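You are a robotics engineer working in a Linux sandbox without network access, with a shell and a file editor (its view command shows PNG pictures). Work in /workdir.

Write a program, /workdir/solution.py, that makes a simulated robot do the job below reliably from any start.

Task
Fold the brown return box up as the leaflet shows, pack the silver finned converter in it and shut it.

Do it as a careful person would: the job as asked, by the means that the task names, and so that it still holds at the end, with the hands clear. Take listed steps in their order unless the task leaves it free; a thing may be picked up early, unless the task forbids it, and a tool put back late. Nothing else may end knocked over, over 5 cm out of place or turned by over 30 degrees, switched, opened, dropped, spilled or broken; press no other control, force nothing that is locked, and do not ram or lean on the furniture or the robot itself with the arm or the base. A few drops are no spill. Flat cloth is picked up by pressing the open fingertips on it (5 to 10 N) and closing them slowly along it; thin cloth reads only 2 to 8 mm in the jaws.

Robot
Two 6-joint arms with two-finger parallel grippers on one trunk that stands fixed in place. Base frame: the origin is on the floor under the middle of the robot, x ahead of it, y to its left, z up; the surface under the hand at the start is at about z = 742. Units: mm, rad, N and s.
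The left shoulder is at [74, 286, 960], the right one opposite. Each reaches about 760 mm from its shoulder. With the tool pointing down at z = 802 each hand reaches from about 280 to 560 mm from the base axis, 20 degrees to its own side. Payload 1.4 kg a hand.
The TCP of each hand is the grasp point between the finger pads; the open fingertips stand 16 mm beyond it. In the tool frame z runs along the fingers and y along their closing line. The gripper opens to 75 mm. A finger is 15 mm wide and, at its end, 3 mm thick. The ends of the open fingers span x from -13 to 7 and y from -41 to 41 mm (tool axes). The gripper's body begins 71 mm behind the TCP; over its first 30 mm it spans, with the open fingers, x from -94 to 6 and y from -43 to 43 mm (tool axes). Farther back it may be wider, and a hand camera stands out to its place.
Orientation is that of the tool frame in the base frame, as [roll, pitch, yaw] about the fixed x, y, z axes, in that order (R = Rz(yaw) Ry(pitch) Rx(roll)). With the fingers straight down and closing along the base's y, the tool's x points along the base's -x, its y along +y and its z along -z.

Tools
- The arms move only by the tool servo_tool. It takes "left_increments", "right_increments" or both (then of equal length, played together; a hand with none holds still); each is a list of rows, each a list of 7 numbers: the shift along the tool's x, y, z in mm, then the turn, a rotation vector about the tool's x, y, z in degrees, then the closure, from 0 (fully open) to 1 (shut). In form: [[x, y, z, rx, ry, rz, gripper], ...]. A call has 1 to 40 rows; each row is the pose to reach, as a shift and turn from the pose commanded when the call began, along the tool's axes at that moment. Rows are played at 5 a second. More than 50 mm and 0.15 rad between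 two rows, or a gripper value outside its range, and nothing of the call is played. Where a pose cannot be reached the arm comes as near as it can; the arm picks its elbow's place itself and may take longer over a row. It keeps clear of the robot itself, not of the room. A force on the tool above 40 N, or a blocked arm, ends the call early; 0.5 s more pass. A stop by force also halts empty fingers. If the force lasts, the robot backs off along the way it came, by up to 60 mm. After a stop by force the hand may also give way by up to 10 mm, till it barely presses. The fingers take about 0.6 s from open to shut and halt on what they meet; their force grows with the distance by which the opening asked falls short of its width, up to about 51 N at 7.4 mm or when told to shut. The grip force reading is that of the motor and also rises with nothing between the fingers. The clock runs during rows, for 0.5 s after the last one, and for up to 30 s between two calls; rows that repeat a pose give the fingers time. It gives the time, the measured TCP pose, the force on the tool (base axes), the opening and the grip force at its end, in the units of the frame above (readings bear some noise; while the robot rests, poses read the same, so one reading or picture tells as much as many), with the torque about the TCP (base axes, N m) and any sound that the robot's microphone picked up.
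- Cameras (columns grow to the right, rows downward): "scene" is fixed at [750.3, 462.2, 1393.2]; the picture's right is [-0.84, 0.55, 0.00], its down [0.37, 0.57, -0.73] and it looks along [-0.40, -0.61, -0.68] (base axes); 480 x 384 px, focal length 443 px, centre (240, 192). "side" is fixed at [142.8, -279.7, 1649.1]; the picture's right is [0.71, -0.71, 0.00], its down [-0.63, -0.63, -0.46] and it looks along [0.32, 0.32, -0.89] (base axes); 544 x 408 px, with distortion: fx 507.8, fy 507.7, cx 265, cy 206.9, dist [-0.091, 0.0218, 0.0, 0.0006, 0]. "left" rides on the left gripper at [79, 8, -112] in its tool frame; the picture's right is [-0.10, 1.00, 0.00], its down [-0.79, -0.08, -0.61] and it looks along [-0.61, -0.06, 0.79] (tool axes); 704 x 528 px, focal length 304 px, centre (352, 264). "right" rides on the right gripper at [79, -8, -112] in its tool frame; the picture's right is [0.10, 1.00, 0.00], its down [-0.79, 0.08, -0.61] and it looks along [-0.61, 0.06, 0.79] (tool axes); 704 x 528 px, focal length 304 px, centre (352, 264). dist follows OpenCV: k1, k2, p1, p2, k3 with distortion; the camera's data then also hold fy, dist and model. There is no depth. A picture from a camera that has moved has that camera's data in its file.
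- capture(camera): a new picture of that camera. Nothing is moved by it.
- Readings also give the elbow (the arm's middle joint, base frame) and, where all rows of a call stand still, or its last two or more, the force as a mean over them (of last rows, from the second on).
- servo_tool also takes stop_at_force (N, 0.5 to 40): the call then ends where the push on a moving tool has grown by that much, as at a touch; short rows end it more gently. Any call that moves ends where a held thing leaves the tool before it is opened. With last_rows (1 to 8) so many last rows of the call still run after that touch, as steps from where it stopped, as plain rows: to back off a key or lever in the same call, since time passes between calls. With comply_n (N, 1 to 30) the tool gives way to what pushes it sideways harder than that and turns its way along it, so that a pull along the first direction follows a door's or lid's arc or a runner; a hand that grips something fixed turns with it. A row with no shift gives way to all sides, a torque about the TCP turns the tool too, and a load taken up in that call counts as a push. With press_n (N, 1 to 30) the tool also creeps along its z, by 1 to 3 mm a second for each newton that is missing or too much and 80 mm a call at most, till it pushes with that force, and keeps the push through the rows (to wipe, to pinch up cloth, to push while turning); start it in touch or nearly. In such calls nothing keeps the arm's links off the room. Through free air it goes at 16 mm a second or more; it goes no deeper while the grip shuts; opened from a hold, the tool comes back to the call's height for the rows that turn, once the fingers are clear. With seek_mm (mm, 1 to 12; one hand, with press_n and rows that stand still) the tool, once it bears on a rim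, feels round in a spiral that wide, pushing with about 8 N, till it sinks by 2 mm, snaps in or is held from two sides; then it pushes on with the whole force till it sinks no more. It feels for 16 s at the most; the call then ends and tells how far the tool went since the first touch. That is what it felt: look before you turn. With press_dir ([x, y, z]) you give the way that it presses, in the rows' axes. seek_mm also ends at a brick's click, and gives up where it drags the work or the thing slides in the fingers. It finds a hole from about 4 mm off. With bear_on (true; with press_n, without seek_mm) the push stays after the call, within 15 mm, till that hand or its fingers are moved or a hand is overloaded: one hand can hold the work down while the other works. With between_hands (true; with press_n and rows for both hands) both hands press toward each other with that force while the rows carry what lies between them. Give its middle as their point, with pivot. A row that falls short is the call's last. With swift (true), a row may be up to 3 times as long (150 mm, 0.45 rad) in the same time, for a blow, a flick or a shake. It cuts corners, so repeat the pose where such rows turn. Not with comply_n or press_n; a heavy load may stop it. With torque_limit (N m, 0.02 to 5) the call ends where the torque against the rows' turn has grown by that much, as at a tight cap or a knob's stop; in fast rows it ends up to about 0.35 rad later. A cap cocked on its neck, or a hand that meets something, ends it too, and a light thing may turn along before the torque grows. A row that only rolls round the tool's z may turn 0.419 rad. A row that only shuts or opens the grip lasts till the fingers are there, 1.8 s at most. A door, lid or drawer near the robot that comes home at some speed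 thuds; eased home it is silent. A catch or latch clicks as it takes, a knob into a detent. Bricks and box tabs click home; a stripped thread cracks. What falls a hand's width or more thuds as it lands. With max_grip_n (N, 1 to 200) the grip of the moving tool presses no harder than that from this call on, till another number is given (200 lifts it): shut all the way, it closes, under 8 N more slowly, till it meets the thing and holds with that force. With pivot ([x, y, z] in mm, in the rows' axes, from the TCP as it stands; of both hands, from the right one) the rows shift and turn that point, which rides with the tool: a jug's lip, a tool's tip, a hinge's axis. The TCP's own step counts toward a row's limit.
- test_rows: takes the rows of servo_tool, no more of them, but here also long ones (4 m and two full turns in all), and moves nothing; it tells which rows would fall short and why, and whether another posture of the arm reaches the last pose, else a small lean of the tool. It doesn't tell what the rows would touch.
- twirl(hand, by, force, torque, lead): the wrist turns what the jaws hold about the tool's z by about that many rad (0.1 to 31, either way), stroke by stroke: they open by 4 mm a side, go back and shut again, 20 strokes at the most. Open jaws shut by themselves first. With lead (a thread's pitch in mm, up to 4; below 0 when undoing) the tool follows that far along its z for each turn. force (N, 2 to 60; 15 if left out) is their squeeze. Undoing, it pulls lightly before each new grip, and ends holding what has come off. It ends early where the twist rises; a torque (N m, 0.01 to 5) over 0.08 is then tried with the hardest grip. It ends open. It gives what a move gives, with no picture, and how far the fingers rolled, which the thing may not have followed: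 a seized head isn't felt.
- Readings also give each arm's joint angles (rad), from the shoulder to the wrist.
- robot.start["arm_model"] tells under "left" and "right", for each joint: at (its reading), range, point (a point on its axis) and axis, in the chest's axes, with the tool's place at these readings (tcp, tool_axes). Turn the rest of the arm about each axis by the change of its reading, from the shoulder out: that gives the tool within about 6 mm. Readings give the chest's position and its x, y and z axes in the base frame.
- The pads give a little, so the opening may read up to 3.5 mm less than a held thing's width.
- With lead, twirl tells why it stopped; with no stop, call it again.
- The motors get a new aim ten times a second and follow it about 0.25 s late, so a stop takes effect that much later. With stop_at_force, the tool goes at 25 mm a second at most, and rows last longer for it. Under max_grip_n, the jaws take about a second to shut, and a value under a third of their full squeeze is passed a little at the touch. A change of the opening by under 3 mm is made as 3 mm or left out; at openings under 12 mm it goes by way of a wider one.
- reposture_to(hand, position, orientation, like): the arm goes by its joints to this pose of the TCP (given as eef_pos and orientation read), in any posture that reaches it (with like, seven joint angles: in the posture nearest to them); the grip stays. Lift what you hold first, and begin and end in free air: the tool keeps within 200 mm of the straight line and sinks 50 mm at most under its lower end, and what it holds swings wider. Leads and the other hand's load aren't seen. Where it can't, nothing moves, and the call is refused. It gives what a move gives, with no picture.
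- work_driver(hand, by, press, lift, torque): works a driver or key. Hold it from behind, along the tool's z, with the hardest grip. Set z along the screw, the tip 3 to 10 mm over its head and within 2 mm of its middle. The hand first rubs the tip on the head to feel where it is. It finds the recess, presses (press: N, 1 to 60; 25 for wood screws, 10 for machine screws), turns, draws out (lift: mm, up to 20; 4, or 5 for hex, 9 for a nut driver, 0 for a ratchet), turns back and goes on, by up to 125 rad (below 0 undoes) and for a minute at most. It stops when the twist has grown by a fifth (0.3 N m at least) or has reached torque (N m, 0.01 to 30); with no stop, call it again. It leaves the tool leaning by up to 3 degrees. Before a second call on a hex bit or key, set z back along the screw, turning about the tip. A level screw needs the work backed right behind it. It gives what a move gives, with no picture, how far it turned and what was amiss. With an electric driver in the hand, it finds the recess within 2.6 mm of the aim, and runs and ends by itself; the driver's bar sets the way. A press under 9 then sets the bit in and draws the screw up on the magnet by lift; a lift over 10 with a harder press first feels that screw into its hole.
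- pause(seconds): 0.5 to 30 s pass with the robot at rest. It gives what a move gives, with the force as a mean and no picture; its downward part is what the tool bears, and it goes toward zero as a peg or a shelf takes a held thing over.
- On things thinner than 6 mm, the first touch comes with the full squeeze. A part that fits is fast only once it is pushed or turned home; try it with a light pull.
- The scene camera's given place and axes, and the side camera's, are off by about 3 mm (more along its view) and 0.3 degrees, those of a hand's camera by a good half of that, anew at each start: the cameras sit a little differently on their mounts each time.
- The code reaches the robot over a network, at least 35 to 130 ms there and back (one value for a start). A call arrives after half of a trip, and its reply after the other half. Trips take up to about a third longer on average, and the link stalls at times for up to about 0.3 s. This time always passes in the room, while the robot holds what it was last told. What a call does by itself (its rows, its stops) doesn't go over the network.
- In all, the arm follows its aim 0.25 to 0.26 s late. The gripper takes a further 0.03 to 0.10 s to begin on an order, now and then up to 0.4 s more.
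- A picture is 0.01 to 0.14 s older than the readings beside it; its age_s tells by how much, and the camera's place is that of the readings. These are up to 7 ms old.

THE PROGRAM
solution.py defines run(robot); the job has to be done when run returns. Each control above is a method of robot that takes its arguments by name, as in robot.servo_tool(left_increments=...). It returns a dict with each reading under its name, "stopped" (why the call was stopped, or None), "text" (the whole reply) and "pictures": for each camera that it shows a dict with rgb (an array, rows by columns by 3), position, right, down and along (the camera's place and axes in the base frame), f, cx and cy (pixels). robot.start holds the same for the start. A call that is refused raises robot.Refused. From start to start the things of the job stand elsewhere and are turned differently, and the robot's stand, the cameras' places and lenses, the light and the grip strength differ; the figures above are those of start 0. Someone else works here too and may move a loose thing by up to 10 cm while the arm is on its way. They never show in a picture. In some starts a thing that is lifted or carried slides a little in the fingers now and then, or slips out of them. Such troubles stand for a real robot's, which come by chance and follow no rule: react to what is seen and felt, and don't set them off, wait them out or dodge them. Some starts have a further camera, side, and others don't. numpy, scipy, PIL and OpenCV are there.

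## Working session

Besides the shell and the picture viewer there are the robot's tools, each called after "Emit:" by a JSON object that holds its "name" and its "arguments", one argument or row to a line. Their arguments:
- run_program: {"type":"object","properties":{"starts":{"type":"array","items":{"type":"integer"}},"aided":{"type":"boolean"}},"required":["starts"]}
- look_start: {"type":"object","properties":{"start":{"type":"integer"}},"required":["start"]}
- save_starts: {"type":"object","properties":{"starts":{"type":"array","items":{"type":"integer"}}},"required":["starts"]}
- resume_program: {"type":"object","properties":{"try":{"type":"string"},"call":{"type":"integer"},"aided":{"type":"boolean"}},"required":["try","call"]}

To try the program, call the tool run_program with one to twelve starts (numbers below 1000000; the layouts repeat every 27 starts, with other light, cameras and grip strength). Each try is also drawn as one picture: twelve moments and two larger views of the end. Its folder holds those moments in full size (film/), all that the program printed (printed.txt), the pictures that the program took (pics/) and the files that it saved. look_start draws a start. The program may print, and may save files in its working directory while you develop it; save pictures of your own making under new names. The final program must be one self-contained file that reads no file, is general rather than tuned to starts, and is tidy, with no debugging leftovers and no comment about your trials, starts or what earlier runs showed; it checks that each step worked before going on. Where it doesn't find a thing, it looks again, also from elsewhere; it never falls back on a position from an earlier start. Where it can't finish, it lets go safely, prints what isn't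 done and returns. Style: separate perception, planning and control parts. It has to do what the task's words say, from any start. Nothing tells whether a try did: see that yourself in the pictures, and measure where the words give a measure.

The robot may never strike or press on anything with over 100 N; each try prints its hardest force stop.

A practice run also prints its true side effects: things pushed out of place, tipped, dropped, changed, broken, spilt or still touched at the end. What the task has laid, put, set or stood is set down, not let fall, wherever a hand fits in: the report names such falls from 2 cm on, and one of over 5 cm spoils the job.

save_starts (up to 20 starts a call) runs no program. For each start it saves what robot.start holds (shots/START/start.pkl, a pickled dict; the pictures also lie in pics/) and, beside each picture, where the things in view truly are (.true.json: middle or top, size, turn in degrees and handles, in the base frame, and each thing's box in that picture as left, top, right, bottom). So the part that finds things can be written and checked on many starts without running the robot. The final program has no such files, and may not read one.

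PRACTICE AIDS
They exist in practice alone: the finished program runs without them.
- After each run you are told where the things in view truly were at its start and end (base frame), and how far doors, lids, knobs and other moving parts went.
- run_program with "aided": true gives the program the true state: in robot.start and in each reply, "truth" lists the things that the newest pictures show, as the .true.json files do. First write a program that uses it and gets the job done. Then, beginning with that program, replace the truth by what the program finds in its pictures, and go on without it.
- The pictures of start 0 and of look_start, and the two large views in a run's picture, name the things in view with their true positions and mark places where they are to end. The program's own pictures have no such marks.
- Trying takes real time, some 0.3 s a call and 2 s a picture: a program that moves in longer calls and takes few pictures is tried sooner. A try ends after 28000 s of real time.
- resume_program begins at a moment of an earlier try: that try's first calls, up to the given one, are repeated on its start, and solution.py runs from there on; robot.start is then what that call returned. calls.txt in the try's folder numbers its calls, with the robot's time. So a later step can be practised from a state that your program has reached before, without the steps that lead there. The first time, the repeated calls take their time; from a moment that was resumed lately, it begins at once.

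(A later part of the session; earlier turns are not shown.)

Emit:
{"name": "run_program", "arguments": {
  "starts": [280,282,288,10007,123456,314159,654321,987654]
}}

```text
start 280: the program ran to its end; ended at 1178 s after 545 calls; force stops 0; side effects: none; picture: runs/086_start280/film.png
truly, at the start (base frame, mm): brown return box middle [323.0, 94.0, 741.0], turned -99.0 degrees; silver finned converter middle [451.0, -69.0, 752.0], turned -3.0 degrees; brown return box inside top [324.0, 94.0, 743.0], turned -99.0 degrees; tray middle [360.0, -210.0, 754.0], turned -90.0 degrees; burnt fan middle [229.0, -230.0, 754.0], turned -96.0 degrees; brown return box right side middle [306.0, -5.0, 741.0], turned to 0.0 degrees (shut 90.0, open 0.0); brown return box right back ear middle [373.0, -16.0, 741.0], turned to 0.0 degrees (shut 90.0, open 0.0); brown return box right front ear middle [238.0, 6.0, 741.0], turned to -0.0 degrees (shut 90.0, open 0.0); brown return box left front ear middle [271.0, 204.0, 741.0], turned to -0.0 degrees (shut 90.0, open 0.0); brown return box left side middle [339.0, 193.0, 741.0], turned to 0.0 degrees (shut 90.0, open 0.0); brown return box right lid wing middle [440.0, -17.0, 741.0], turned to 0.0 degrees (shut 90.0, open 0.0); brown return box front wall middle [255.0, 105.0, 741.0], turned to -0.0 degrees (shut 90.0, open 0.0); brown return box wall top middle [233.0, 109.0, 741.0], turned to -0.0 degrees (shut 90.0, open 0.0); brown return box inner wall middle [212.0, 113.0, 741.0], turned to 0.0 degrees (shut 90.0, open 0.0); brown return box left back ear middle [406.0, 182.0, 741.0], turned to 0.0 degrees (shut 90.0, open 0.0); brown return box back wall middle [390.0, 83.0, 741.0], turned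 to 0.0 degrees (shut 90.0, open 0.0)
truly, at the end (base frame, mm): brown return box middle [357.0, 45.0, 741.0], turned 0.0 degrees; silver finned converter middle [358.0, 48.0, 755.0], turned 0.0 degrees; brown return box inside top [357.0, 47.0, 743.0], turned 0.0 degrees; brown return box wall top middle [357.0, -1.0, 779.0], turned to 94.9 degrees (shut 90.0, open 0.0); brown return box front wall middle [357.0, -4.0, 761.0], turned to 89.2 degrees (shut 90.0, open 0.0); brown return box left front ear middle [299.0, -1.0, 760.0], turned to 89.5 degrees (shut 90.0, open 0.0); brown return box inner wall middle [357.0, 3.0, 760.0], turned to 84.0 degrees (shut 90.0, open 0.0); brown return box lid flap middle [357.0, 7.0, 762.0], turned to 84.4 degrees (shut 90.0, open 0.0); tray middle [360.0, -210.0, 754.0], turned -90.0 degrees; brown return box left back ear middle [298.0, 91.0, 760.0], turned to 89.3 degrees (shut 90.0, open 0.0); brown return box back wall middle [358.0, 95.0, 761.0], turned to 86.8 degrees (shut 90.0, open 0.0); brown return box right front ear middle [415.0, -1.0, 760.0], turned to 89.5 degrees (shut 90.0, open 0.0); brown return box lid middle [357.0, 52.0, 778.0], turned to 94.8 degrees (shut 90.0, open 0.0); burnt fan middle [229.0, -230.0, 754.0], turned -96.0 degrees; brown return box left lid wing middle [281.0, 51.0, 765.0], turned to 93.8 degrees (shut 90.0, open 0.0); brown return box left side middle [276.0, 46.0, 761.0], turned to 90.5 degrees (shut 90.0, open 0.0)
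truly, parts that move: brown return box right side turns from 90 (shut) to 0 (open) degrees: 0 at the start, 0 to 134.9 on the way, 89.7 at the end; brown return box right back ear turns from 90 (shut) to 0 (open) degrees: 0 at the start, -129.2 to 172.1 on the way, 89.2 at the end; brown return box right front ear turns from 90 (shut) to 0 (open) degrees: -0 at the start, -1.4 to 158.9 on the way, 89.5 at the end; brown return box left front ear turns from 90 (shut) to 0 (open) degrees: -0 at the start, -1.5 to 158.8 on the way, 89.5 at the end; brown return box left side turns from 90 (shut) to 0 (open) degrees: 0 at the start, 0 to 135 on the way, 90.5 at the end; brown return box right lid wing turns from 90 (shut) to 0 (open) degrees: 0 at the start, 0 to 172 on the way, 94.8 at the end; brown return box front wall turns from 90 (shut) to 0 (open) degrees: -0 at the start, -0 to 93 on the way, 89.2 at the end; brown return box wall top turns from 90 (shut) to 0 (open) degrees: -0 at the start, -0 to 98.2 on the way, 94.9 at the end
The box is folded, packed and shut.

start 282: the program ran to its end; ended at 1262 s after 599 calls; force stops 0; side effects: none; picture: runs/086_start282/film.png
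truly, at the start (base frame, mm): brown return box middle [310.0, 163.0, 741.0], turned -64.0 degrees; silver finned converter middle [240.0, -25.0, 752.0], turned 63.0 degrees; brown return box inside top [312.0, 163.0, 743.0], turned -64.0 degrees; brown return box right front ear middle [291.0, 42.0, 741.0], turned to -0.0 degrees (shut 90.0, open 0.0); brown return box right side middle [353.0, 72.0, 741.0], turned to 0.0 degrees (shut 90.0, open 0.0); brown return box inner wall middle [208.0, 114.0, 741.0], turned to 0.0 degrees (shut 90.0, open 0.0); brown return box wall top middle [228.0, 124.0, 741.0], turned to -0.0 degrees (shut 90.0, open 0.0); brown return box front wall middle [248.0, 133.0, 741.0], turned to -0.0 degrees (shut 90.0, open 0.0); burnt fan middle [229.0, -179.0, 754.0], turned -96.0 degrees; tray middle [360.0, -160.0, 754.0], turned -90.0 degrees; brown return box left side middle [267.0, 254.0, 741.0], turned to 0.0 degrees (shut 90.0, open 0.0); brown return box right back ear middle [414.0, 101.0, 741.0], turned to 0.0 degrees (shut 90.0, open 0.0); brown return box left back ear middle [328.0, 282.0, 741.0], turned to 0.0 degrees (shut 90.0, open 0.0); brown return box left front ear middle [204.0, 223.0, 741.0], turned to -0.0 degrees (shut 90.0, open 0.0); brown return box left lid wing middle [392.0, 302.0, 741.0], turned to 0.0 degrees (shut 90.0, open 0.0); brown return box back wall middle [372.0, 192.0, 741.0], turned to 0.0 degrees (shut 90.0, open 0.0)
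truly, at the end (base frame, mm): brown return box middle [353.0, 87.0, 741.0], turned -5.0 degrees; silver finned converter middle [350.0, 85.0, 755.0], turned -5.0 degrees; brown return box inside top [353.0, 89.0, 743.0], turned -5.0 degrees; brown return box wall top middle [349.0, 41.0, 779.0], turned to 94.2 degrees (shut 90.0, open 0.0); tray middle [360.0, -160.0, 754.0], turned -90.0 degrees; brown return box front wall middle [349.0, 38.0, 761.0], turned to 89.2 degrees (shut 90.0, open 0.0); brown return box lid flap middle [350.0, 50.0, 764.0], turned to 85.3 degrees (shut 90.0, open 0.0); brown return box inner wall middle [349.0, 45.0, 760.0], turned to 84.7 degrees (shut 90.0, open 0.0); brown return box left front ear middle [291.0, 47.0, 760.0], turned to 89.5 degrees (shut 90.0, open 0.0); brown return box left back ear middle [298.0, 138.0, 760.0], turned to 89.2 degrees (shut 90.0, open 0.0); brown return box back wall middle [358.0, 137.0, 761.0], turned to 86.7 degrees (shut 90.0, open 0.0); brown return box right front ear middle [407.0, 36.0, 760.0], turned to 89.5 degrees (shut 90.0, open 0.0); burnt fan middle [229.0, -179.0, 754.0], turned -96.0 degrees; brown return box lid middle [354.0, 94.0, 779.0], turned to 93.9 degrees (shut 90.0, open 0.0); brown return box right back ear middle [417.0, 128.0, 760.0], turned to 89.2 degrees (shut 90.0, open 0.0); brown return box left lid wing middle [278.0, 99.0, 766.0], turned to 93.0 degrees (shut 90.0, open 0.0)
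truly, parts that move: brown return box right front ear turns from 90 (shut) to 0 (open) degrees: -0 at the start, -1.9 to 159.2 on the way, 89.5 at the end; brown return box right side turns from 90 (shut) to 0 (open) degrees: 0 at the start, 0 to 135.2 on the way, 89.6 at the end; brown return box inner wall turns from 90 (shut) to 0 (open) degrees: 0 at the start, 0 to 109.7 on the way, 84.7 at the end; brown return box wall top turns from 90 (shut) to 0 (open) degrees: -0 at the start, -0 to 98.5 on the way, 94.2 at the end; brown return box front wall turns from 90 (shut) to 0 (open) degrees: -0 at the start, -0 to 93.1 on the way, 89.2 at the end; brown return box left side turns from 90 (shut) to 0 (open) degrees: 0 at the start, 0 to 135 on the way, 89.9 at the end; brown return box right back ear turns from 90 (shut) to 0 (open) degrees: 0 at the start, -129 to 172.1 on the way, 89.2 at the end; brown return box left back ear turns from 90 (shut) to 0 (open) degrees: 0 at the start, -100.5 to 172.1 on the way, 89.2 at the end
The box is folded, packed and shut.

start 288: the program ran to its end; ended at 1127 s after 524 calls; force stops 0; side effects: none; picture: runs/086_start288/film.png
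truly, at the start (base frame, mm): brown return box middle [364.0, 99.0, 741.0], turned -109.0 degrees; silver finned converter middle [499.0, -83.0, 752.0], turned 5.0 degrees; brown return box inside top [366.0, 98.0, 743.0], turned -109.0 degrees; grey finger guard middle [330.0, -435.0, 746.0], turned -92.0 degrees; brown return box left front ear middle [332.0, 217.0, 741.0], turned to -0.0 degrees (shut 90.0, open 0.0); blue charger middle [455.0, -385.0, 795.0], turned -90.0 degrees; new fan middle [445.0, -559.0, 754.0], turned -86.0 degrees; brown return box left side middle [398.0, 194.0, 741.0], turned to 0.0 degrees (shut 90.0, open 0.0); brown return box wall top middle [279.0, 129.0, 741.0], turned to -0.0 degrees (shut 90.0, open 0.0); brown return box front wall middle [300.0, 122.0, 741.0], turned to -0.0 degrees (shut 90.0, open 0.0); brown return box inner wall middle [258.0, 136.0, 741.0], turned to -0.0 degrees (shut 90.0, open 0.0); white dust filter middle [330.0, -335.0, 747.0], turned -87.0 degrees; brown return box left back ear middle [461.0, 171.0, 741.0], turned to 0.0 degrees (shut 90.0, open 0.0); brown return box back wall middle [429.0, 76.0, 741.0], turned to 0.0 degrees (shut 90.0, open 0.0); brown return box right front ear middle [266.0, 27.0, 741.0], turned to -0.0 degrees (shut 90.0, open 0.0); black test lead middle [444.0, 424.0, 744.0]
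truly, at the end (base frame, mm): brown return box middle [385.0, 42.0, 741.0], turned -2.0 degrees; silver finned converter middle [383.0, 41.0, 755.0], turned -1.0 degrees; brown return box inside top [385.0, 44.0, 743.0], turned -2.0 degrees; brown return box wall top middle [383.0, -4.0, 779.0], turned to 94.9 degrees (shut 90.0, open 0.0); brown return box front wall middle [383.0, -7.0, 761.0], turned to 89.3 degrees (shut 90.0, open 0.0); brown return box left front ear middle [325.0, -2.0, 760.0], turned to 89.5 degrees (shut 90.0, open 0.0); brown return box inner wall middle [383.0, 0.0, 760.0], turned to 84.0 degrees (shut 90.0, open 0.0); burnt fan middle [329.0, -229.0, 754.0], turned -96.0 degrees; brown return box lid flap middle [384.0, 5.0, 760.0], turned to 83.4 degrees (shut 90.0, open 0.0); brown return box left back ear middle [326.0, 90.0, 760.0], turned to 89.3 degrees (shut 90.0, open 0.0); brown return box back wall middle [386.0, 93.0, 761.0], turned to 86.9 degrees (shut 90.0, open 0.0); brown return box right front ear middle [441.0, -5.0, 760.0], turned to 89.5 degrees (shut 90.0, open 0.0); brown return box lid middle [385.0, 50.0, 777.0], turned to 95.9 degrees (shut 90.0, open 0.0); tray middle [460.0, -210.0, 754.0], turned -90.0 degrees; brown return box left side middle [303.0, 45.0, 761.0], turned to 90.2 degrees (shut 90.0, open 0.0); brown return box left lid wing middle [309.0, 50.0, 764.0], turned to 93.7 degrees (shut 90.0, open 0.0)
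truly, parts that move: brown return box left front ear turns from 90 (shut) to 0 (open) degrees: -0 at the start, -0.9 to 158.7 on the way, 89.5 at the end; brown return box left side turns from 90 (shut) to 0 (open) degrees: 0 at the start, 0 to 134.6 on the way, 90.2 at the end; brown return box wall top turns from 90 (shut) to 0 (open) degrees: -0 at the start, -0 to 98.5 on the way, 94.9 at the end; brown return box front wall turns from 90 (shut) to 0 (open) degrees: -0 at the start, -0 to 95.1 on the way, 89.3 at the end; brown return box inner wall turns from 90 (shut) to 0 (open) degrees: -0 at the start, -0 to 103.6 on the way, 84 at the end; brown return box left back ear turns from 90 (shut) to 0 (open) degrees: 0 at the start, -110.2 to 172.1 on the way, 89.3 at the end; brown return box back wall turns from 90 (shut) to 0 (open) degrees: 0 at the start, -11.6 to 90.9 on the way, 86.9 at the end; brown return box right front ear turns from 90 (shut) to 0 (open) degrees: -0 at the start, -1.5 to 159.6 on the way, 89.5 at the end
The box is folded, packed and shut.

start 10007: the program ran to its end; ended at 1205 s after 542 calls; force stops 0; side effects: none; picture: runs/086_start10007/film.png
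truly, at the start (base frame, mm): brown return box middle [380.0, 138.0, 741.0], turned -61.0 degrees; silver finned converter middle [357.0, -46.0, 752.0], turned 24.0 degrees; brown return box inside top [382.0, 138.0, 743.0], turned -61.0 degrees; brown return box left back ear middle [390.0, 258.0, 741.0], turned to 0.0 degrees (shut 90.0, open 0.0); brown return box left lid wing middle [452.0, 282.0, 741.0], turned to 0.0 degrees (shut 90.0, open 0.0); brown return box left side middle [331.0, 225.0, 741.0], turned to 0.0 degrees (shut 90.0, open 0.0); black test lead middle [344.0, 473.0, 744.0]; burnt fan middle [229.0, -179.0, 754.0], turned -96.0 degrees; tray middle [360.0, -160.0, 754.0], turned -90.0 degrees; brown return box left front ear middle [271.0, 191.0, 741.0], turned to -0.0 degrees (shut 90.0, open 0.0); brown return box right front ear middle [369.0, 16.0, 741.0], turned to -0.0 degrees (shut 90.0, open 0.0); brown return box back wall middle [440.0, 171.0, 741.0], turned to 0.0 degrees (shut 90.0, open 0.0); brown return box inner wall middle [282.0, 82.0, 741.0], turned to 0.0 degrees (shut 90.0, open 0.0); brown return box lid middle [495.0, 202.0, 741.0], turned to 0.0 degrees (shut 90.0, open 0.0); brown return box wall top middle [301.0, 93.0, 741.0], turned to -0.0 degrees (shut 90.0, open 0.0); brown return box front wall middle [321.0, 104.0, 741.0], turned to -0.0 degrees (shut 90.0, open 0.0)
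truly, at the end (base frame, mm): brown return box middle [357.0, 81.0, 741.0], turned -4.0 degrees; silver finned converter middle [354.0, 78.0, 755.0], turned -3.0 degrees; brown return box inside top [357.0, 83.0, 743.0], turned -4.0 degrees; brown return box wall top middle [354.0, 35.0, 779.0], turned to 94.3 degrees (shut 90.0, open 0.0); tray middle [360.0, -160.0, 754.0], turned -90.0 degrees; brown return box front wall middle [354.0, 32.0, 761.0], turned to 89.2 degrees (shut 90.0, open 0.0); brown return box lid flap middle [355.0, 44.0, 765.0], turned to 85.9 degrees (shut 90.0, open 0.0); brown return box inner wall middle [354.0, 39.0, 760.0], turned to 84.7 degrees (shut 90.0, open 0.0); brown return box left front ear middle [296.0, 39.0, 760.0], turned to 89.5 degrees (shut 90.0, open 0.0); brown return box left back ear middle [300.0, 131.0, 760.0], turned to 89.2 degrees (shut 90.0, open 0.0); brown return box back wall middle [360.0, 132.0, 761.0], turned to 86.7 degrees (shut 90.0, open 0.0); brown return box right front ear middle [412.0, 32.0, 760.0], turned to 89.5 degrees (shut 90.0, open 0.0); burnt fan middle [229.0, -179.0, 754.0], turned -96.0 degrees; brown return box lid middle [358.0, 89.0, 779.0], turned to 93.2 degrees (shut 90.0, open 0.0); brown return box right back ear middle [420.0, 123.0, 760.0], turned to 89.2 degrees (shut 90.0, open 0.0); brown return box left lid wing middle [282.0, 91.0, 766.0], turned to 94.3 degrees (shut 90.0, open 0.0)
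truly, parts that move: brown return box left back ear turns from 90 (shut) to 0 (open) degrees: 0 at the start, -100.6 to 172.1 on the way, 89.2 at the end; brown return box left lid wing turns from 90 (shut) to 0 (open) degrees: 0 at the start, 0 to 172 on the way, 94.3 at the end; brown return box left side turns from 90 (shut) to 0 (open) degrees: 0 at the start, 0 to 135.2 on the way, 89.6 at the end; brown return box left front ear turns from 90 (shut) to 0 (open) degrees: -0 at the start, -1.8 to 159.3 on the way, 89.5 at the end; brown return box right front ear turns from 90 (shut) to 0 (open) degrees: -0 at the start, -1.4 to 159.2 on the way, 89.5 at the end; brown return box back wall turns from 90 (shut) to 0 (open) degrees: 0 at the start, -10.4 to 90.9 on the way, 86.7 at the end; brown return box inner wall turns from 90 (shut) to 0 (open) degrees: 0 at the start, 0 to 109.9 on the way, 84.7 at the end; brown return box lid turns from 90 (shut) to 0 (open) degrees: 0 at the start, -1 to 94.1 on the way, 93.2 at the end
The box is folded, packed and shut.

start 123456: the program ran to its end; ended at 1272 s after 597 calls; force stops 0; side effects: none; picture: runs/086_start123456/film.png
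truly, at the start (base frame, mm): brown return box middle [310.0, 163.0, 741.0], turned -64.0 degrees; silver finned converter middle [240.0, -25.0, 752.0], turned 63.0 degrees; brown return box inside top [312.0, 163.0, 743.0], turned -64.0 degrees; brown return box right front ear middle [291.0, 42.0, 741.0], turned to -0.0 degrees (shut 90.0, open 0.0); brown return box left back ear middle [328.0, 282.0, 741.0], turned to 0.0 degrees (shut 90.0, open 0.0); brown return box left side middle [267.0, 253.0, 741.0], turned to 0.0 degrees (shut 90.0, open 0.0); brown return box left lid wing middle [392.0, 302.0, 741.0], turned to 0.0 degrees (shut 90.0, open 0.0); brown return box right side middle [353.0, 72.0, 741.0], turned to 0.0 degrees (shut 90.0, open 0.0); brown return box wall top middle [228.0, 124.0, 741.0], turned to -0.0 degrees (shut 90.0, open 0.0); brown return box inner wall middle [208.0, 114.0, 741.0], turned to 0.0 degrees (shut 90.0, open 0.0); brown return box front wall middle [248.0, 133.0, 741.0], turned to -0.0 degrees (shut 90.0, open 0.0); brown return box left front ear middle [204.0, 223.0, 741.0], turned to -0.0 degrees (shut 90.0, open 0.0); brown return box back wall middle [372.0, 192.0, 741.0], turned to 0.0 degrees (shut 90.0, open 0.0); black test lead middle [345.0, 473.0, 744.0]; brown return box lid middle [429.0, 219.0, 741.0], turned to 0.0 degrees (shut 90.0, open 0.0); brown return box right back ear middle [414.0, 101.0, 741.0], turned to 0.0 degrees (shut 90.0, open 0.0)
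truly, at the end (base frame, mm): brown return box middle [354.0, 90.0, 741.0], turned -6.0 degrees; silver finned converter middle [351.0, 90.0, 755.0], turned -6.0 degrees; brown return box inside top [354.0, 92.0, 743.0], turned -6.0 degrees; brown return box wall top middle [349.0, 45.0, 779.0], turned to 93.1 degrees (shut 90.0, open 0.0); tray middle [360.0, -160.0, 754.0], turned -90.0 degrees; brown return box front wall middle [349.0, 41.0, 761.0], turned to 89.2 degrees (shut 90.0, open 0.0); brown return box left back ear middle [299.0, 142.0, 760.0], turned to 89.2 degrees (shut 90.0, open 0.0); brown return box lid flap middle [350.0, 53.0, 764.0], turned to 85.7 degrees (shut 90.0, open 0.0); brown return box inner wall middle [350.0, 48.0, 760.0], turned to 85.8 degrees (shut 90.0, open 0.0); brown return box left front ear middle [291.0, 51.0, 760.0], turned to 89.5 degrees (shut 90.0, open 0.0); brown return box back wall middle [359.0, 140.0, 761.0], turned to 86.7 degrees (shut 90.0, open 0.0); brown return box right front ear middle [407.0, 39.0, 760.0], turned to 89.5 degrees (shut 90.0, open 0.0); burnt fan middle [229.0, -180.0, 754.0], turned -96.0 degrees; brown return box lid middle [355.0, 97.0, 779.0], turned to 93.5 degrees (shut 90.0, open 0.0); brown return box left lid wing middle [279.0, 103.0, 766.0], turned to 93.9 degrees (shut 90.0, open 0.0); brown return box right back ear middle [418.0, 130.0, 760.0], turned to 89.2 degrees (shut 90.0, open 0.0)
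truly, parts that move: brown return box right front ear turns from 90 (shut) to 0 (open) degrees: -0 at the start, -1.3 to 159.4 on the way, 89.5 at the end; brown return box left back ear turns from 90 (shut) to 0 (open) degrees: 0 at the start, -100.8 to 172.1 on the way, 89.2 at the end; brown return box left side turns from 90 (shut) to 0 (open) degrees: 0 at the start, 0 to 135.1 on the way, 89.6 at the end; brown return box left lid wing turns from 90 (shut) to 0 (open) degrees: 0 at the start, 0 to 172 on the way, 93.9 at the end; brown return box right side turns from 90 (shut) to 0 (open) degrees: 0 at the start, 0 to 134.9 on the way, 89.5 at the end; brown return box wall top turns from 90 (shut) to 0 (open) degrees: -0 at the start, -0 to 98.4 on the way, 93.1 at the end; brown return box inner wall turns from 90 (shut) to 0 (open) degrees: 0 at the start, 0 to 111.3 on the way, 85.8 at the end; brown return box front wall turns from 90 (shut) to 0 (open) degrees: -0 at the start, -0 to 94.8 on the way, 89.2 at the end
The box is folded, packed and shut.

start 314159: the program ran to its end; ended at 1293 s after 594 calls; force stops 0; side effects: none; picture: runs/086_start314159/film.png
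truly, at the start (base frame, mm): brown return box middle [395.0, 137.0, 741.0], turned -62.0 degrees; silver finned converter middle [234.0, -39.0, 752.0], turned -4.0 degrees; brown return box inside top [397.0, 137.0, 743.0], turned -62.0 degrees; brown return box left side middle [348.0, 226.0, 741.0], turned to 0.0 degrees (shut 90.0, open 0.0); brown return box left front ear middle [287.0, 193.0, 741.0], turned to -0.0 degrees (shut 90.0, open 0.0); tray middle [360.0, -160.0, 754.0], turned -90.0 degrees; brown return box left back ear middle [408.0, 257.0, 741.0], turned to 0.0 degrees (shut 90.0, open 0.0); burnt fan middle [229.0, -180.0, 754.0], turned -96.0 degrees; brown return box front wall middle [335.0, 105.0, 741.0], turned to -0.0 degrees (shut 90.0, open 0.0); brown return box right front ear middle [381.0, 15.0, 741.0], turned to -0.0 degrees (shut 90.0, open 0.0); brown return box wall top middle [315.0, 94.0, 741.0], turned to -0.0 degrees (shut 90.0, open 0.0); brown return box back wall middle [456.0, 168.0, 741.0], turned to 0.0 degrees (shut 90.0, open 0.0); brown return box inner wall middle [296.0, 84.0, 741.0], turned to 0.0 degrees (shut 90.0, open 0.0); brown return box left lid wing middle [471.0, 279.0, 741.0], turned to 0.0 degrees (shut 90.0, open 0.0); brown return box lid middle [511.0, 198.0, 741.0], turned to 0.0 degrees (shut 90.0, open 0.0); brown return box right side middle [442.0, 48.0, 741.0], turned to 0.0 degrees (shut 90.0, open 0.0)
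truly, at the end (base frame, mm): brown return box middle [365.0, 89.0, 741.0], turned -9.0 degrees; silver finned converter middle [360.0, 88.0, 755.0], turned -3.0 degrees; brown return box inside top [366.0, 91.0, 743.0], turned -9.0 degrees; brown return box wall top middle [358.0, 43.0, 779.0], turned to 93.6 degrees (shut 90.0, open 0.0); tray middle [360.0, -160.0, 754.0], turned -90.0 degrees; brown return box front wall middle [358.0, 40.0, 761.0], turned to 89.2 degrees (shut 90.0, open 0.0); brown return box lid flap middle [360.0, 52.0, 765.0], turned to 85.9 degrees (shut 90.0, open 0.0); brown return box inner wall middle [359.0, 47.0, 760.0], turned to 85.3 degrees (shut 90.0, open 0.0); brown return box left back ear middle [313.0, 143.0, 760.0], turned to 89.2 degrees (shut 90.0, open 0.0); brown return box left front ear middle [301.0, 52.0, 760.0], turned to 89.5 degrees (shut 90.0, open 0.0); brown return box back wall middle [373.0, 139.0, 761.0], turned to 86.6 degrees (shut 90.0, open 0.0); brown return box right front ear middle [416.0, 35.0, 761.0], turned to 89.5 degrees (shut 90.0, open 0.0); burnt fan middle [229.0, -180.0, 754.0], turned -96.0 degrees; brown return box lid middle [366.0, 96.0, 780.0], turned to 93.1 degrees (shut 90.0, open 0.0); brown return box left lid wing middle [291.0, 105.0, 766.0], turned to 93.5 degrees (shut 90.0, open 0.0); brown return box right back ear middle [432.0, 125.0, 760.0], turned to 89.2 degrees (shut 90.0, open 0.0)
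truly, parts that move: brown return box left side turns from 90 (shut) to 0 (open) degrees: 0 at the start, 0 to 134.9 on the way, 90 at the end; brown return box left front ear turns from 90 (shut) to 0 (open) degrees: -0 at the start, -1.4 to 158.6 on the way, 89.5 at the end; brown return box left back ear turns from 90 (shut) to 0 (open) degrees: 0 at the start, -105.2 to 172.1 on the way, 89.2 at the end; brown return box front wall turns from 90 (shut) to 0 (open) degrees: -0 at the start, -0 to 92.8 on the way, 89.2 at the end; brown return box right front ear turns from 90 (shut) to 0 (open) degrees: -0 at the start, -1.2 to 159.5 on the way, 89.5 at the end; brown return box wall top turns from 90 (shut) to 0 (open) degrees: -0 at the start, -0 to 98.5 on the way, 93.6 at the end; brown return box back wall turns from 90 (shut) to 0 (open) degrees: 0 at the start, -12.1 to 90.8 on the way, 86.6 at the end; brown return box inner wall turns from 90 (shut) to 0 (open) degrees: 0 at the start, 0 to 109.9 on the way, 85.3 at the end
The box is folded, packed and shut.

start 654321: the program ran to its end; ended at 1170 s after 523 calls; force stops 0; side effects: none; picture: runs/086_start654321/film.png
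truly, at the start (base frame, mm): brown return box middle [421.0, 76.0, 741.0], turned -100.0 degrees; silver finned converter middle [432.0, -94.0, 752.0], turned -166.0 degrees; brown return box inside top [423.0, 76.0, 743.0], turned -100.0 degrees; brown return box left front ear middle [370.0, 187.0, 741.0], turned to -0.0 degrees (shut 90.0, open 0.0); grey finger guard middle [279.0, -435.0, 746.0], turned -92.0 degrees; brown return box left side middle [439.0, 175.0, 741.0], turned to 0.0 degrees (shut 90.0, open 0.0); brown return box inner wall middle [310.0, 95.0, 741.0], turned to 0.0 degrees (shut 90.0, open 0.0); brown return box wall top middle [332.0, 92.0, 741.0], turned to -0.0 degrees (shut 90.0, open 0.0); brown return box front wall middle [354.0, 88.0, 741.0], turned to -0.0 degrees (shut 90.0, open 0.0); blue charger middle [404.0, -385.0, 795.0], turned -90.0 degrees; white dust filter middle [279.0, -335.0, 747.0], turned -87.0 degrees; new fan middle [395.0, -560.0, 754.0], turned -86.0 degrees; brown return box left back ear middle [505.0, 163.0, 741.0], turned to 0.0 degrees (shut 90.0, open 0.0); brown return box back wall middle [489.0, 65.0, 741.0], turned to 0.0 degrees (shut 90.0, open 0.0); black test lead middle [395.0, 423.0, 744.0]; brown return box right front ear middle [336.0, -11.0, 741.0], turned to -0.0 degrees (shut 90.0, open 0.0)
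truly, at the end (base frame, mm): brown return box middle [371.0, 42.0, 741.0], turned -3.0 degrees; silver finned converter middle [356.0, 41.0, 755.0], turned 178.0 degrees; brown return box inside top [371.0, 44.0, 743.0], turned -3.0 degrees; brown return box wall top middle [369.0, -4.0, 779.0], turned to 94.6 degrees (shut 90.0, open 0.0); brown return box front wall middle [369.0, -7.0, 761.0], turned to 89.2 degrees (shut 90.0, open 0.0); brown return box left front ear middle [311.0, -1.0, 760.0], turned to 89.5 degrees (shut 90.0, open 0.0); brown return box inner wall middle [369.0, 0.0, 760.0], turned to 84.3 degrees (shut 90.0, open 0.0); brown return box lid flap middle [370.0, 4.0, 761.0], turned to 83.9 degrees (shut 90.0, open 0.0); burnt fan middle [279.0, -230.0, 754.0], turned -96.0 degrees; brown return box left back ear middle [314.0, 91.0, 760.0], turned to 89.3 degrees (shut 90.0, open 0.0); brown return box back wall middle [374.0, 92.0, 761.0], turned to 86.9 degrees (shut 90.0, open 0.0); tray middle [410.0, -210.0, 754.0], turned -90.0 degrees; brown return box right front ear middle [427.0, -7.0, 760.0], turned to 89.5 degrees (shut 90.0, open 0.0); brown return box lid middle [372.0, 49.0, 778.0], turned to 95.4 degrees (shut 90.0, open 0.0); brown return box right back ear middle [433.0, 85.0, 760.0], turned to 89.2 degrees (shut 90.0, open 0.0); brown return box left side middle [290.0, 46.0, 761.0], turned to 90.0 degrees (shut 90.0, open 0.0)
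truly, parts that move: brown return box left front ear turns from 90 (shut) to 0 (open) degrees: -0 at the start, -1.4 to 159.4 on the way, 89.5 at the end; brown return box left side turns from 90 (shut) to 0 (open) degrees: 0 at the start, 0 to 134.9 on the way, 90 at the end; brown return box inner wall turns from 90 (shut) to 0 (open) degrees: 0 at the start, 0 to 108.6 on the way, 84.3 at the end; brown return box wall top turns from 90 (shut) to 0 (open) degrees: -0 at the start, -0 to 98.5 on the way, 94.6 at the end; brown return box front wall turns from 90 (shut) to 0 (open) degrees: -0 at the start, -0 to 93.1 on the way, 89.2 at the end; brown return box left back ear turns from 90 (shut) to 0 (open) degrees: 0 at the start, -110.8 to 172.1 on the way, 89.3 at the end; brown return box back wall turns from 90 (shut) to 0 (open) degrees: 0 at the start, -12.5 to 90.9 on the way, 86.9 at the end; brown return box right front ear turns from 90 (shut) to 0 (open) degrees: -0 at the start, -2.4 to 158.7 on the way, 89.5 at the end
The box is folded, packed and shut.

start 987654: the program ran to its end; ended at 537 s after 343 calls; force stops 0; side effects: none; picture: runs/086_start987654/film.png
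truly, at the start (base frame, mm): brown return box middle [267.0, 137.0, 741.0], turned -93.0 degrees; silver finned converter middle [333.0, -30.0, 752.0], turned 165.0 degrees; brown return box inside top [269.0, 137.0, 743.0], turned -93.0 degrees; brown return box right side middle [261.0, 36.0, 741.0], turned to 0.0 degrees (shut 90.0, open 0.0); brown return box right back ear middle [328.0, 33.0, 741.0], turned to 0.0 degrees (shut 90.0, open 0.0); brown return box right front ear middle [192.0, 41.0, 741.0], turned to 0.0 degrees (shut 90.0, open 0.0); burnt fan middle [229.0, -179.0, 754.0], turned -96.0 degrees; brown return box right lid wing middle [395.0, 39.0, 741.0], turned to 0.0 degrees (shut 90.0, open 0.0); tray middle [360.0, -160.0, 754.0], turned -90.0 degrees; brown return box left side middle [273.0, 237.0, 741.0], turned to 0.0 degrees (shut 90.0, open 0.0); brown return box left front ear middle [204.0, 241.0, 741.0], turned to 0.0 degrees (shut 90.0, open 0.0); brown return box left back ear middle [340.0, 233.0, 741.0], turned to 0.0 degrees (shut 90.0, open 0.0); brown return box back wall middle [335.0, 133.0, 741.0], turned to 0.0 degrees (shut 90.0, open 0.0); brown return box front wall middle [199.0, 141.0, 741.0], turned to -0.0 degrees (shut 90.0, open 0.0); brown return box wall top middle [176.0, 142.0, 741.0], turned to -0.0 degrees (shut 90.0, open 0.0); brown return box lid middle [398.0, 129.0, 741.0], turned to 0.0 degrees (shut 90.0, open 0.0)
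truly, at the end (base frame, mm): brown return box middle [267.0, 137.0, 741.0], turned -93.0 degrees; silver finned converter middle [595.0, -35.0, 752.0], turned -173.0 degrees; brown return box inside top [269.0, 137.0, 743.0], turned -93.0 degrees; brown return box right side middle [261.0, 36.0, 741.0], turned to 0.0 degrees (shut 90.0, open 0.0); brown return box left side middle [273.0, 237.0, 741.0], turned to 0.0 degrees (shut 90.0, open 0.0); brown return box left front ear middle [204.0, 241.0, 741.0], turned to 0.0 degrees (shut 90.0, open 0.0); brown return box right back ear middle [328.0, 33.0, 741.0], turned to 0.0 degrees (shut 90.0, open 0.0); brown return box right front ear middle [192.0, 41.0, 741.0], turned to 0.0 degrees (shut 90.0, open 0.0); brown return box left back ear middle [340.0, 233.0, 741.0], turned to 0.0 degrees (shut 90.0, open 0.0); burnt fan middle [229.0, -179.0, 754.0], turned -96.0 degrees; tray middle [360.0, -160.0, 754.0], turned -90.0 degrees; brown return box right lid wing middle [395.0, 39.0, 741.0], turned to 0.0 degrees (shut 90.0, open 0.0); brown return box front wall middle [199.0, 141.0, 741.0], turned to -0.0 degrees (shut 90.0, open 0.0); brown return box left lid wing middle [406.0, 219.0, 741.0], turned to 0.0 degrees (shut 90.0, open 0.0); brown return box wall top middle [176.0, 142.0, 741.0], turned to -0.0 degrees (shut 90.0, open 0.0); brown return box back wall middle [335.0, 133.0, 741.0], turned to 0.0 degrees (shut 90.0, open 0.0)
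truly, parts that move: brown return box right side turns from 90 (shut) to 0 (open) degrees: 0 at the start, 0 to 0 on the way, 0 at the end; brown return box right back ear turns from 90 (shut) to 0 (open) degrees: 0 at the start, 0 to 0 on the way, 0 at the end; brown return box right front ear turns from 90 (shut) to 0 (open) degrees: 0 at the start, 0 to 0 on the way, 0 at the end; brown return box right lid wing turns from 90 (shut) to 0 (open) degrees: 0 at the start, 0 to 0 on the way, 0 at the end; brown return box left side turns from 90 (shut) to 0 (open) degrees: 0 at the start, 0 to 0 on the way, 0 at the end; brown return box left front ear turns from 90 (shut) to 0 (open) degrees: 0 at the start, 0 to 0 on the way, 0 at the end; brown return box left back ear turns from 90 (shut) to 0 (open) degrees: 0 at the start, 0 to 0 on the way, 0 at the end; brown return box back wall turns from 90 (shut) to 0 (open) degrees: 0 at the start, 0 to 0 on the way, 0 at the end
Trying to put the converter out of the way: the converter is not to be seen.
Trying to put the converter out of the way: the converter is not to be seen.
Trying to put the converter out of the way: the converter is not to be seen.
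Trying to put the converter out of the way: the converter is not to be seen.
Trying to put the converter out of the way: the converter is not to be seen.
Trying to put the converter out of the way: the converter is not to be seen.
Trying to put the converter out of the way: the converter is not to be seen.
Trying to put the converter out of the way: the converter is not to be seen.
Trying to put the converter out of the way: the converter is not to be seen.
Not done: put the converter out of the way; lay the blank straight; fold up the left side; fold up the right side; fold in the right front ear; prop the right side on its back ear; fold in the left front ear; prop the left side on its back ear; turn the box crosswise; lift the front wall; crease the front wall's top; roll the inner wall in and its tabs into their slots; press the tabs till they click; draw the box within reach; fold in the left back ear; crease the left back ear; fold in the right back ear; crease the right back ear; raise the back wall; fold the right wing; fold the left wing; crease the right wing; crease the left wing; set the box down for packing; fold the flap; pack the converter; shut the lid.
```

View /workdir/runs/086_start987654/film.png

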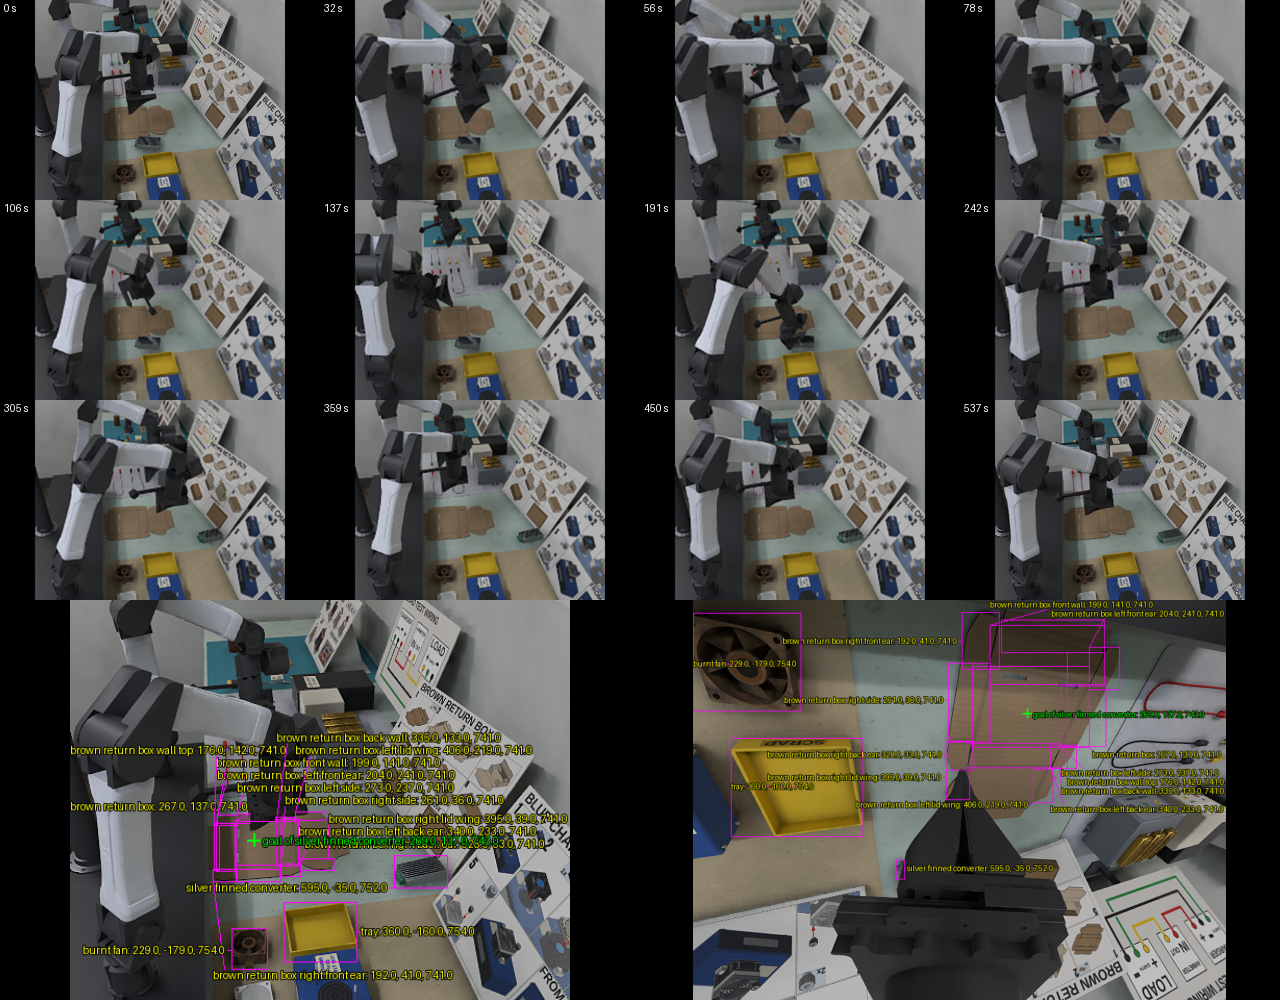

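```bash
cd /workdir; sed -n '/^class Strip/,$p' src/3_perception.py; grep -n "def mat\|def seen\|def top_view\|def card\|def silhouette" -A14 src/3_perception.py | sed -n 1,90p; ls runs/086_start987654/pics/*.png | xargs -n1 basename | tr '\n' ' '
```

```text
class Strip:
    """The borders of the free, green strip of the bench."""

    front: float
    back: float
    right: float
    left: float


def best_run(values):
    """The first and the last index of the stretch with the greatest sum."""
    sums = np.r_[0, np.cumsum(values)]
    end = np.argmax(sums - np.minimum.accumulate(sums))
    return np.array([np.argmin(sums[:end + 1]) - 0.5, end - 0.5])


def find_strip(views, box):
    """The bounds of the free green strip of the bench, by a vote of all views."""
    half, scale = 450, 5
    green = other = 0
    for view in views:
        clear = view.seen & (cv2.dilate(view.silhouette(box), np.ones((9, 9))) == 0)
        green = green + view.top_view(view.mat & clear, box.place, half, scale, TABLE)
        other = other + view.top_view(~view.mat & clear, box.place, half, scale, TABLE)
    votes = np.sign(green - 0.5 * other)
    middle = half // scale
    rows = best_run(votes[:, middle - 15:middle + 35].sum(1))
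    columns = best_run(votes[int(rows[0]) + 5:int(rows[1]) - 5].sum(0))
    return Strip(*(box.place[0] - half + scale * columns), *(box.place[1] - half + scale * rows))


def find_converter(views, strip, centre, distance, floor=TABLE):
    """The place of the converter's finned body on the strip, within that distance of the centre, or None."""
    score, place = max(converter_match(view, strip, centre, distance, floor) for view in views)
    return np.array(place) if score > CONVERTER_SCORE else None


def converter_match(view, strip, centre, distance, floor):
    """How well the likeliest place in a view matches the converter, and that place.

    It shows as a grey oblong on a ground of another colour, ribbed along its length."""
    scale, half, z = 1.5, distance + 75, floor + CONVERTER[2] / 2
    light = np.log(view.rgb.mean(-1))
    ribs = np.clip(light - blur(light, 3), -0.15, 0.15) * view.grey
    greyness = np.float32(view.grey) - np.float32(view.seen & ~view.grey)
    steps = np.arange(-half, half + 0.01, scale)
    wave = 2 * np.pi * steps[:, None] / FIN_PITCH
    grid = np.stack(np.meshgrid(steps, steps), -1)
    within = norm(grid, axis=-1) < distance

    def mean(image, margin=0.0):
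        return cv2.blur(np.float32(image), tuple(int((side + 2 * margin) / scale) | 1 for side in CONVERTER[:2]))

    def match(yaw):
        grey, pattern = (view.top_view(image, centre, half, scale, z, yaw) for image in (greyness, ribs))
        ribbed = np.hypot(mean(pattern * np.cos(wave), -4), mean(pattern * np.sin(wave), -4))
        contrast = mean(grey) - (mean(grey, 16) * 9840 - mean(grey, 6) * 6200) / 3640
        x, y = (centre[:2] + grid @ rz(yaw)[:2, :2].T).transpose(2, 0, 1)
        scores = (contrast + 40 * ribbed) * (within & (x < strip.back - 25) & (y > strip.right - 55))
        best = np.unravel_index(scores.argmax(), scores.shape)
        return scores[best], (x[best], y[best], wrap(yaw, 180))

    yaw = max(map(match, range(0, 180, 4)))[1][2]
    return max(map(match, yaw + np.arange(-3, 3.1)))


83:    def silhouette(self, box):
84-        mask = np.zeros((self.height, self.width), np.uint8)
85-        to_camera = inv(self.camera)
86-        for name, frame in box.panels.items():
87-            corners = apply(to_camera @ frame, np.vstack([at_height(OUTLINES[name], z) for z in (0, CARD)]))
88-            if corners[:, 2].min() > 20:
89-                cv2.fillConvexPoly(mask, cv2.convexHull(np.int32(np.round(self.pixels(corners) * 16))), 1, shift=4)
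90-        return cv2.erode(mask, np.ones((3, 3)))
91-
92-    def agreement(self, box):
93-        """The pixels of card, less those of bare ground, that the box would cover, and the edges found where it has its own."""
94-        mask = self.silhouette(box)
95-        points, directions = box.edges_seen_from(self.camera[:3, 3])
96-        pixels = self.project(points)
97-        along = (self.project(points + EDGE_SPACING * directions) - pixels) @ (1, 1j)
--
102:    def top_view(self, image, centre, half, scale, z, yaw=0):
103-        """The image laid onto the level z round a centre; columns run along the yaw, `scale` mm apart."""
104-        plane = inv(self.camera) @ pose(rz(yaw), (*centre[:2], z))
105-        lens = np.array([[self.focal, 0, self.centre[0]], [0, self.focal, self.centre[1]], [0, 0, 1]])
106-        H = lens @ plane[:3, [0, 1, 3]] @ [[scale, 0, -half], [0, scale, -half], [0, 0, 1]]
107-        size = int(2 * half / scale) + 1
108-        laid = cv2.warpPerspective(np.float32(image), H, (size, size), flags=cv2.INTER_LINEAR | cv2.WARP_INVERSE_MAP)
109-        steps = np.arange(size)
110-        return laid * (H[2, 0] * steps + H[2, 1] * steps[:, None] + H[2, 2] > 20)
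111-
112-
113-@lru_cache(maxsize=len(HANDS))
114-def edge_map(view):
115-    """How clearly an edge runs through each pixel: as a vector at twice its normal's angle, and whether that can be told."""
116-    light = np.log(blur(view.rgb.mean(-1), 0.9) + 8)
--
355:    def match(yaw):
356-        grey, pattern = (view.top_view(image, centre, half, scale, z, yaw) for image in (greyness, ribs))
357-        ribbed = np.hypot(mean(pattern * np.cos(wave), -4), mean(pattern * np.sin(wave), -4))
358-        contrast = mean(grey) - (mean(grey, 16) * 9840 - mean(grey, 6) * 6200) / 3640
359-        x, y = (centre[:2] + grid @ rz(yaw)[:2, :2].T).transpose(2, 0, 1)
360-        scores = (contrast + 40 * ribbed) * (within & (x < strip.back - 25) & (y > strip.right - 55))
361-        best = np.unravel_index(scores.argmax(), scores.shape)
362-        return scores[best], (x[best], y[best], wrap(yaw, 180))
363-
364-    yaw = max(map(match, range(0, 180, 4)))[1][2]
365-    return max(map(match, yaw + np.arange(-3, 3.1)))
366-
367-
000_left.png 000_right.png 000_scene.png 000_side.png 003_right.png 004_left.png 008_left.png 009_right.png 013_left.png 015_left.png 017_left.png 020_left.png 022_left.png 025_left.png 027_left.png 029_left.png 032_left.png 034_left.png 037_left.png 039_left.png 042_left.png 044_left.png 047_left.png 049_left.png 051_left.png 054_left.png 056_left.png 059_left.png 065_right.png 067_right.png 070_right.png 072_right.png 075_right.png 077_right.png 080_right.png 082_right.png 085_right.png 087_right.png 089_right.png 092_right.png 094_right.png 097_right.png 099_right.png 101_right.png 104_right.png 106_right.png 108_right.png 111_right.png 115_right.png 116_left.png 120_right.png 121_left.png 124_left.png 125_right.png 129_right.png 151_right.png 152_left.png 155_left.png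 156_right.png 160_left.png 161_right.png 164_left.png 165_right.png 169_left.png 170_right.png 173_right.png 174_left.png 178_right.png 179_left.png 182_left.png 183_right.png 186_left.png 187_right.png 191_left.png 192_right.png 195_left.png 196_right.png 200_right.png 201_left.png 204_right.png 205_left.png 208_left.png 209_right.png 213_left.png 214_right.png 217_left.png 218_right.png 221_left.png 222_right.png 226_right.png 227_left.png 230_right.png 231_left.png 234_left.png 235_right.png 239_left.png 240_right.png 243_left.png 244_right.png 247_left.png 248_right.png 252_right.png 253_left.png 256_right.png 257_left.png 260_left.png 261_right.png 264_left.png 265_right.png 269_left.png 270_right.png 273_left.png 274_right.png 277_right.png 278_left.png 281_right.png 282_left.png 286_left.png 287_right.png 290_left.png 291_right.png 294_left.png 295_right.png 298_left.png 299_right.png 303_right.png 304_left.png 307_right.png 308_left.png 311_right.png 312_left.png 315_left.png 316_right.png 320_left.png 321_right.png 324_left.png 325_right.png 328_right.png 329_left.png 332_right.png 333_left.png 336_left.png 337_right.png 341_left.png 342_right.png 345_left.png 346_right.png 349_left.png 350_right.png 353_right.png 354_left.png 358_right.png 359_left.png 362_left.png 363_right.png 366_left.png 367_right.png 370_left.png 371_right.png 374_left.png 375_right.png 379_right.png 380_left.png 383_right.png 384_left.png 
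```

```bash
cd /workdir/runs/086_start987654/pics; python3 -c "
import cv2,numpy as np
a=[cv2.imread(f) for f in ('129_right.png','151_right.png','152_left.png','160_left.png','161_right.png','170_right.png')]
cv2.imwrite('/workdir/v/chk987.png',cv2.resize(np.vstack([np.hstack(a[:3]),np.hstack(a[3:])]),None,fx=0.75,fy=0.75))"; sed -n 120,160p ../calls.txt | tr '\n' ';'; cd /workdir; sed -n 1,82p src/3_perception.py; cat dev/load.py
```

```text
120 207.6 s servo_tool;121 208.6 s servo_tool;122 209.9 s servo_tool;123 211.7 s servo_tool;124 214.4 s servo_tool;125 217.2 s servo_tool;126 217.4 s capture;127 217.5 s capture;128 221.4 s servo_tool;129 224.3 s servo_tool;130 224.4 s capture;131 224.6 s capture;132 228.3 s servo_tool;133 230.8 s servo_tool;134 230.9 s capture;135 231.1 s capture;136 235.4 s servo_tool;137 237.4 s servo_tool;138 237.6 s capture;139 237.8 s capture;140 241.9 s servo_tool;141 245.0 s servo_tool;142 245.1 s capture;143 245.3 s capture;144 249.2 s servo_tool;145 251.4 s servo_tool;146 251.5 s capture;147 251.7 s capture;148 255.4 s servo_tool;149 257.1 s servo_tool;150 257.2 s capture;151 257.4 s capture;152 260.3 s servo_tool;153 262.0 s servo_tool;154 262.1 s capture;155 262.3 s capture;156 266.1 s servo_tool;157 268.6 s servo_tool;158 268.7 s capture;159 268.8 s capture;160 272.8 s servo_tool;# ----------------------------------------------------------------------------------- perception

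GRIPPER_BODY = np.s_[455:520, 260:440]
CONVERTER = np.array([88.0, 50.0, 24.0])
FIN_PITCH = 6.9
MAT_WARMTH = -0.02
CONVERTER_SCORE = 1.8
CLOSE_FIT, FAIR_FIT, POOR_FIT = 0.025, 0.04, 0.08
FAINT_EDGE, EDGE_DOUBT, EDGE_WEIGHT = 0.025, 0.3, 9
SURPRISE_WEIGHT = 0.03


def blur(image, sigma):
    return cv2.GaussianBlur(np.float32(image), (0, 0), sigma)


def sample(image, pixels, order=1):
    return map_coordinates(image, [pixels[..., 1], pixels[..., 0]], order=order)


def shares(pixels, lengths, sigma=3.0):
    """The length of edge that each pixel stands for, so that edges which fall together count once."""
    i, j = cKDTree(pixels).query_pairs(3 * sigma, output_type="ndarray").T
    overlap = np.exp(-0.5 * ((pixels[i] - pixels[j]) ** 2).sum(1) / sigma ** 2)
    crowd = lengths + np.bincount(np.r_[i, j], np.r_[overlap * lengths[j], overlap * lengths[i]], len(pixels))
    return lengths / np.maximum(crowd / (sigma * np.sqrt(2 * np.pi)), 1)


def tints(rgb):
    """Each pixel's warmth (red against blue), greenness and brightness."""
    red, green, blue = np.log(blur(rgb, 1.2)).transpose(2, 0, 1)
    return red - blue, green - (red + blue) / 2, np.exp(green)


def white_balance(rgb):
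    """Gains that balance the colours roughly on the grey body of the gripper, and finely on the green mat if enough of that shows.

    Also gives the brightness of that grey."""
    grey = rgb[GRIPPER_BODY].mean((0, 1))
    gains = grey.mean() / grey
    warmth, greenness, light = tints(rgb * gains)
    mat = (np.abs(warmth + 0.05) < 0.17) & (greenness > 0.04) & (light > 1.5 * grey.mean())
    cast = np.median(warmth[mat]) - MAT_WARMTH if mat.sum() > 5000 else 0.0
    return np.float32(gains * np.exp(np.array([-0.5, 0, 0.5]) * cast)), grey.mean()


class View:
    """A hand camera's picture, sorted by colour."""

    def __init__(self, picture, hand, joints, camera):
        self.hand, self.joints, self.camera = hand, joints, camera
        self.focal, self.centre = picture["f"], np.array([picture["cx"], picture["cy"]]) - 0.5
        self.raw = np.uint8(picture["rgb"])
        self.height, self.width = self.raw.shape[:2]
        self.gains, grey = white_balance(np.float32(self.raw) + 1)
        warmth, greenness, light = tints(self.rgb)
        mat = (np.abs(warmth) < 0.15) & (greenness > 0.04) & (light > 1.5 * grey)
        light /= np.percentile(light[mat], 70) if mat.sum() > 2000 else 3.8 * grey
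        neutral = (np.abs(warmth) < 0.2) & (greenness < 0.04)
        dark = (warmth < 0.25) & (light < 0.42) & ~mat
        _, blobs = cv2.connectedComponents(cv2.morphologyEx(np.uint8(dark), cv2.MORPH_OPEN, np.ones((3, 3))))
        own = (blobs == np.bincount(blobs[GRIPPER_BODY].ravel()).argmax()) & dark
        self.seen = cv2.dilate(np.uint8(own), np.ones((7, 7))) == 0
        self.mat = mat & self.seen
        self.grey = neutral & self.seen
        brown = (warmth > np.interp(light, (0.18, 0.28), (0.56, 0.39))) & (warmth < 0.9)
        self.card = brown & (np.abs(greenness - 0.05) < 0.08) & (light > 0.08)
        self.clear_of_hands = cv2.dilate(np.uint8(dark & (cv2.dilate(np.uint8(self.card), np.ones((3, 3))) == 0)), np.ones((7, 7))) == 0
        self.bare = self.mat | (self.seen & (warmth < 0.2) & (light > 0.55))
        self.evidence = np.int8(self.card) - np.int8(self.bare)

    @property
    def rgb(self):
        return (np.float32(self.raw) + 1) * self.gains

    def pixels(self, points):
        """Where points given in the camera's frame show."""
        return points[..., :2] / np.maximum(points[..., 2:], 1.0) * self.focal + self.centre

    def project(self, points):
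        return self.pixels(apply(inv(self.camera), points))

import glob,json,pickle,os,numpy as np
def load(parts='123456'):
    G={}
    exec(compile(''.join(open(f).read() for f in sorted(glob.glob('/workdir/src/[0-9]_*.py')) if os.path.basename(f)[0] in parts),'solution','exec'),G)
    return G
def start(n): return pickle.load(open(f'/workdir/shots/{n}/start.pkl','rb'))
def truth(n):
    T={}
    for f in sorted(glob.glob(f'/workdir/shots/{n}/pics/*.true.json')):
        t=json.load(open(f))
        for e in (t if isinstance(t,list) else t['things']): T[e['name']]=e
    return T
STANDS=json.load(open('/workdir/dev/stands.json'))
POSES=json.load(open('/workdir/dev/trueposes.json'))
```

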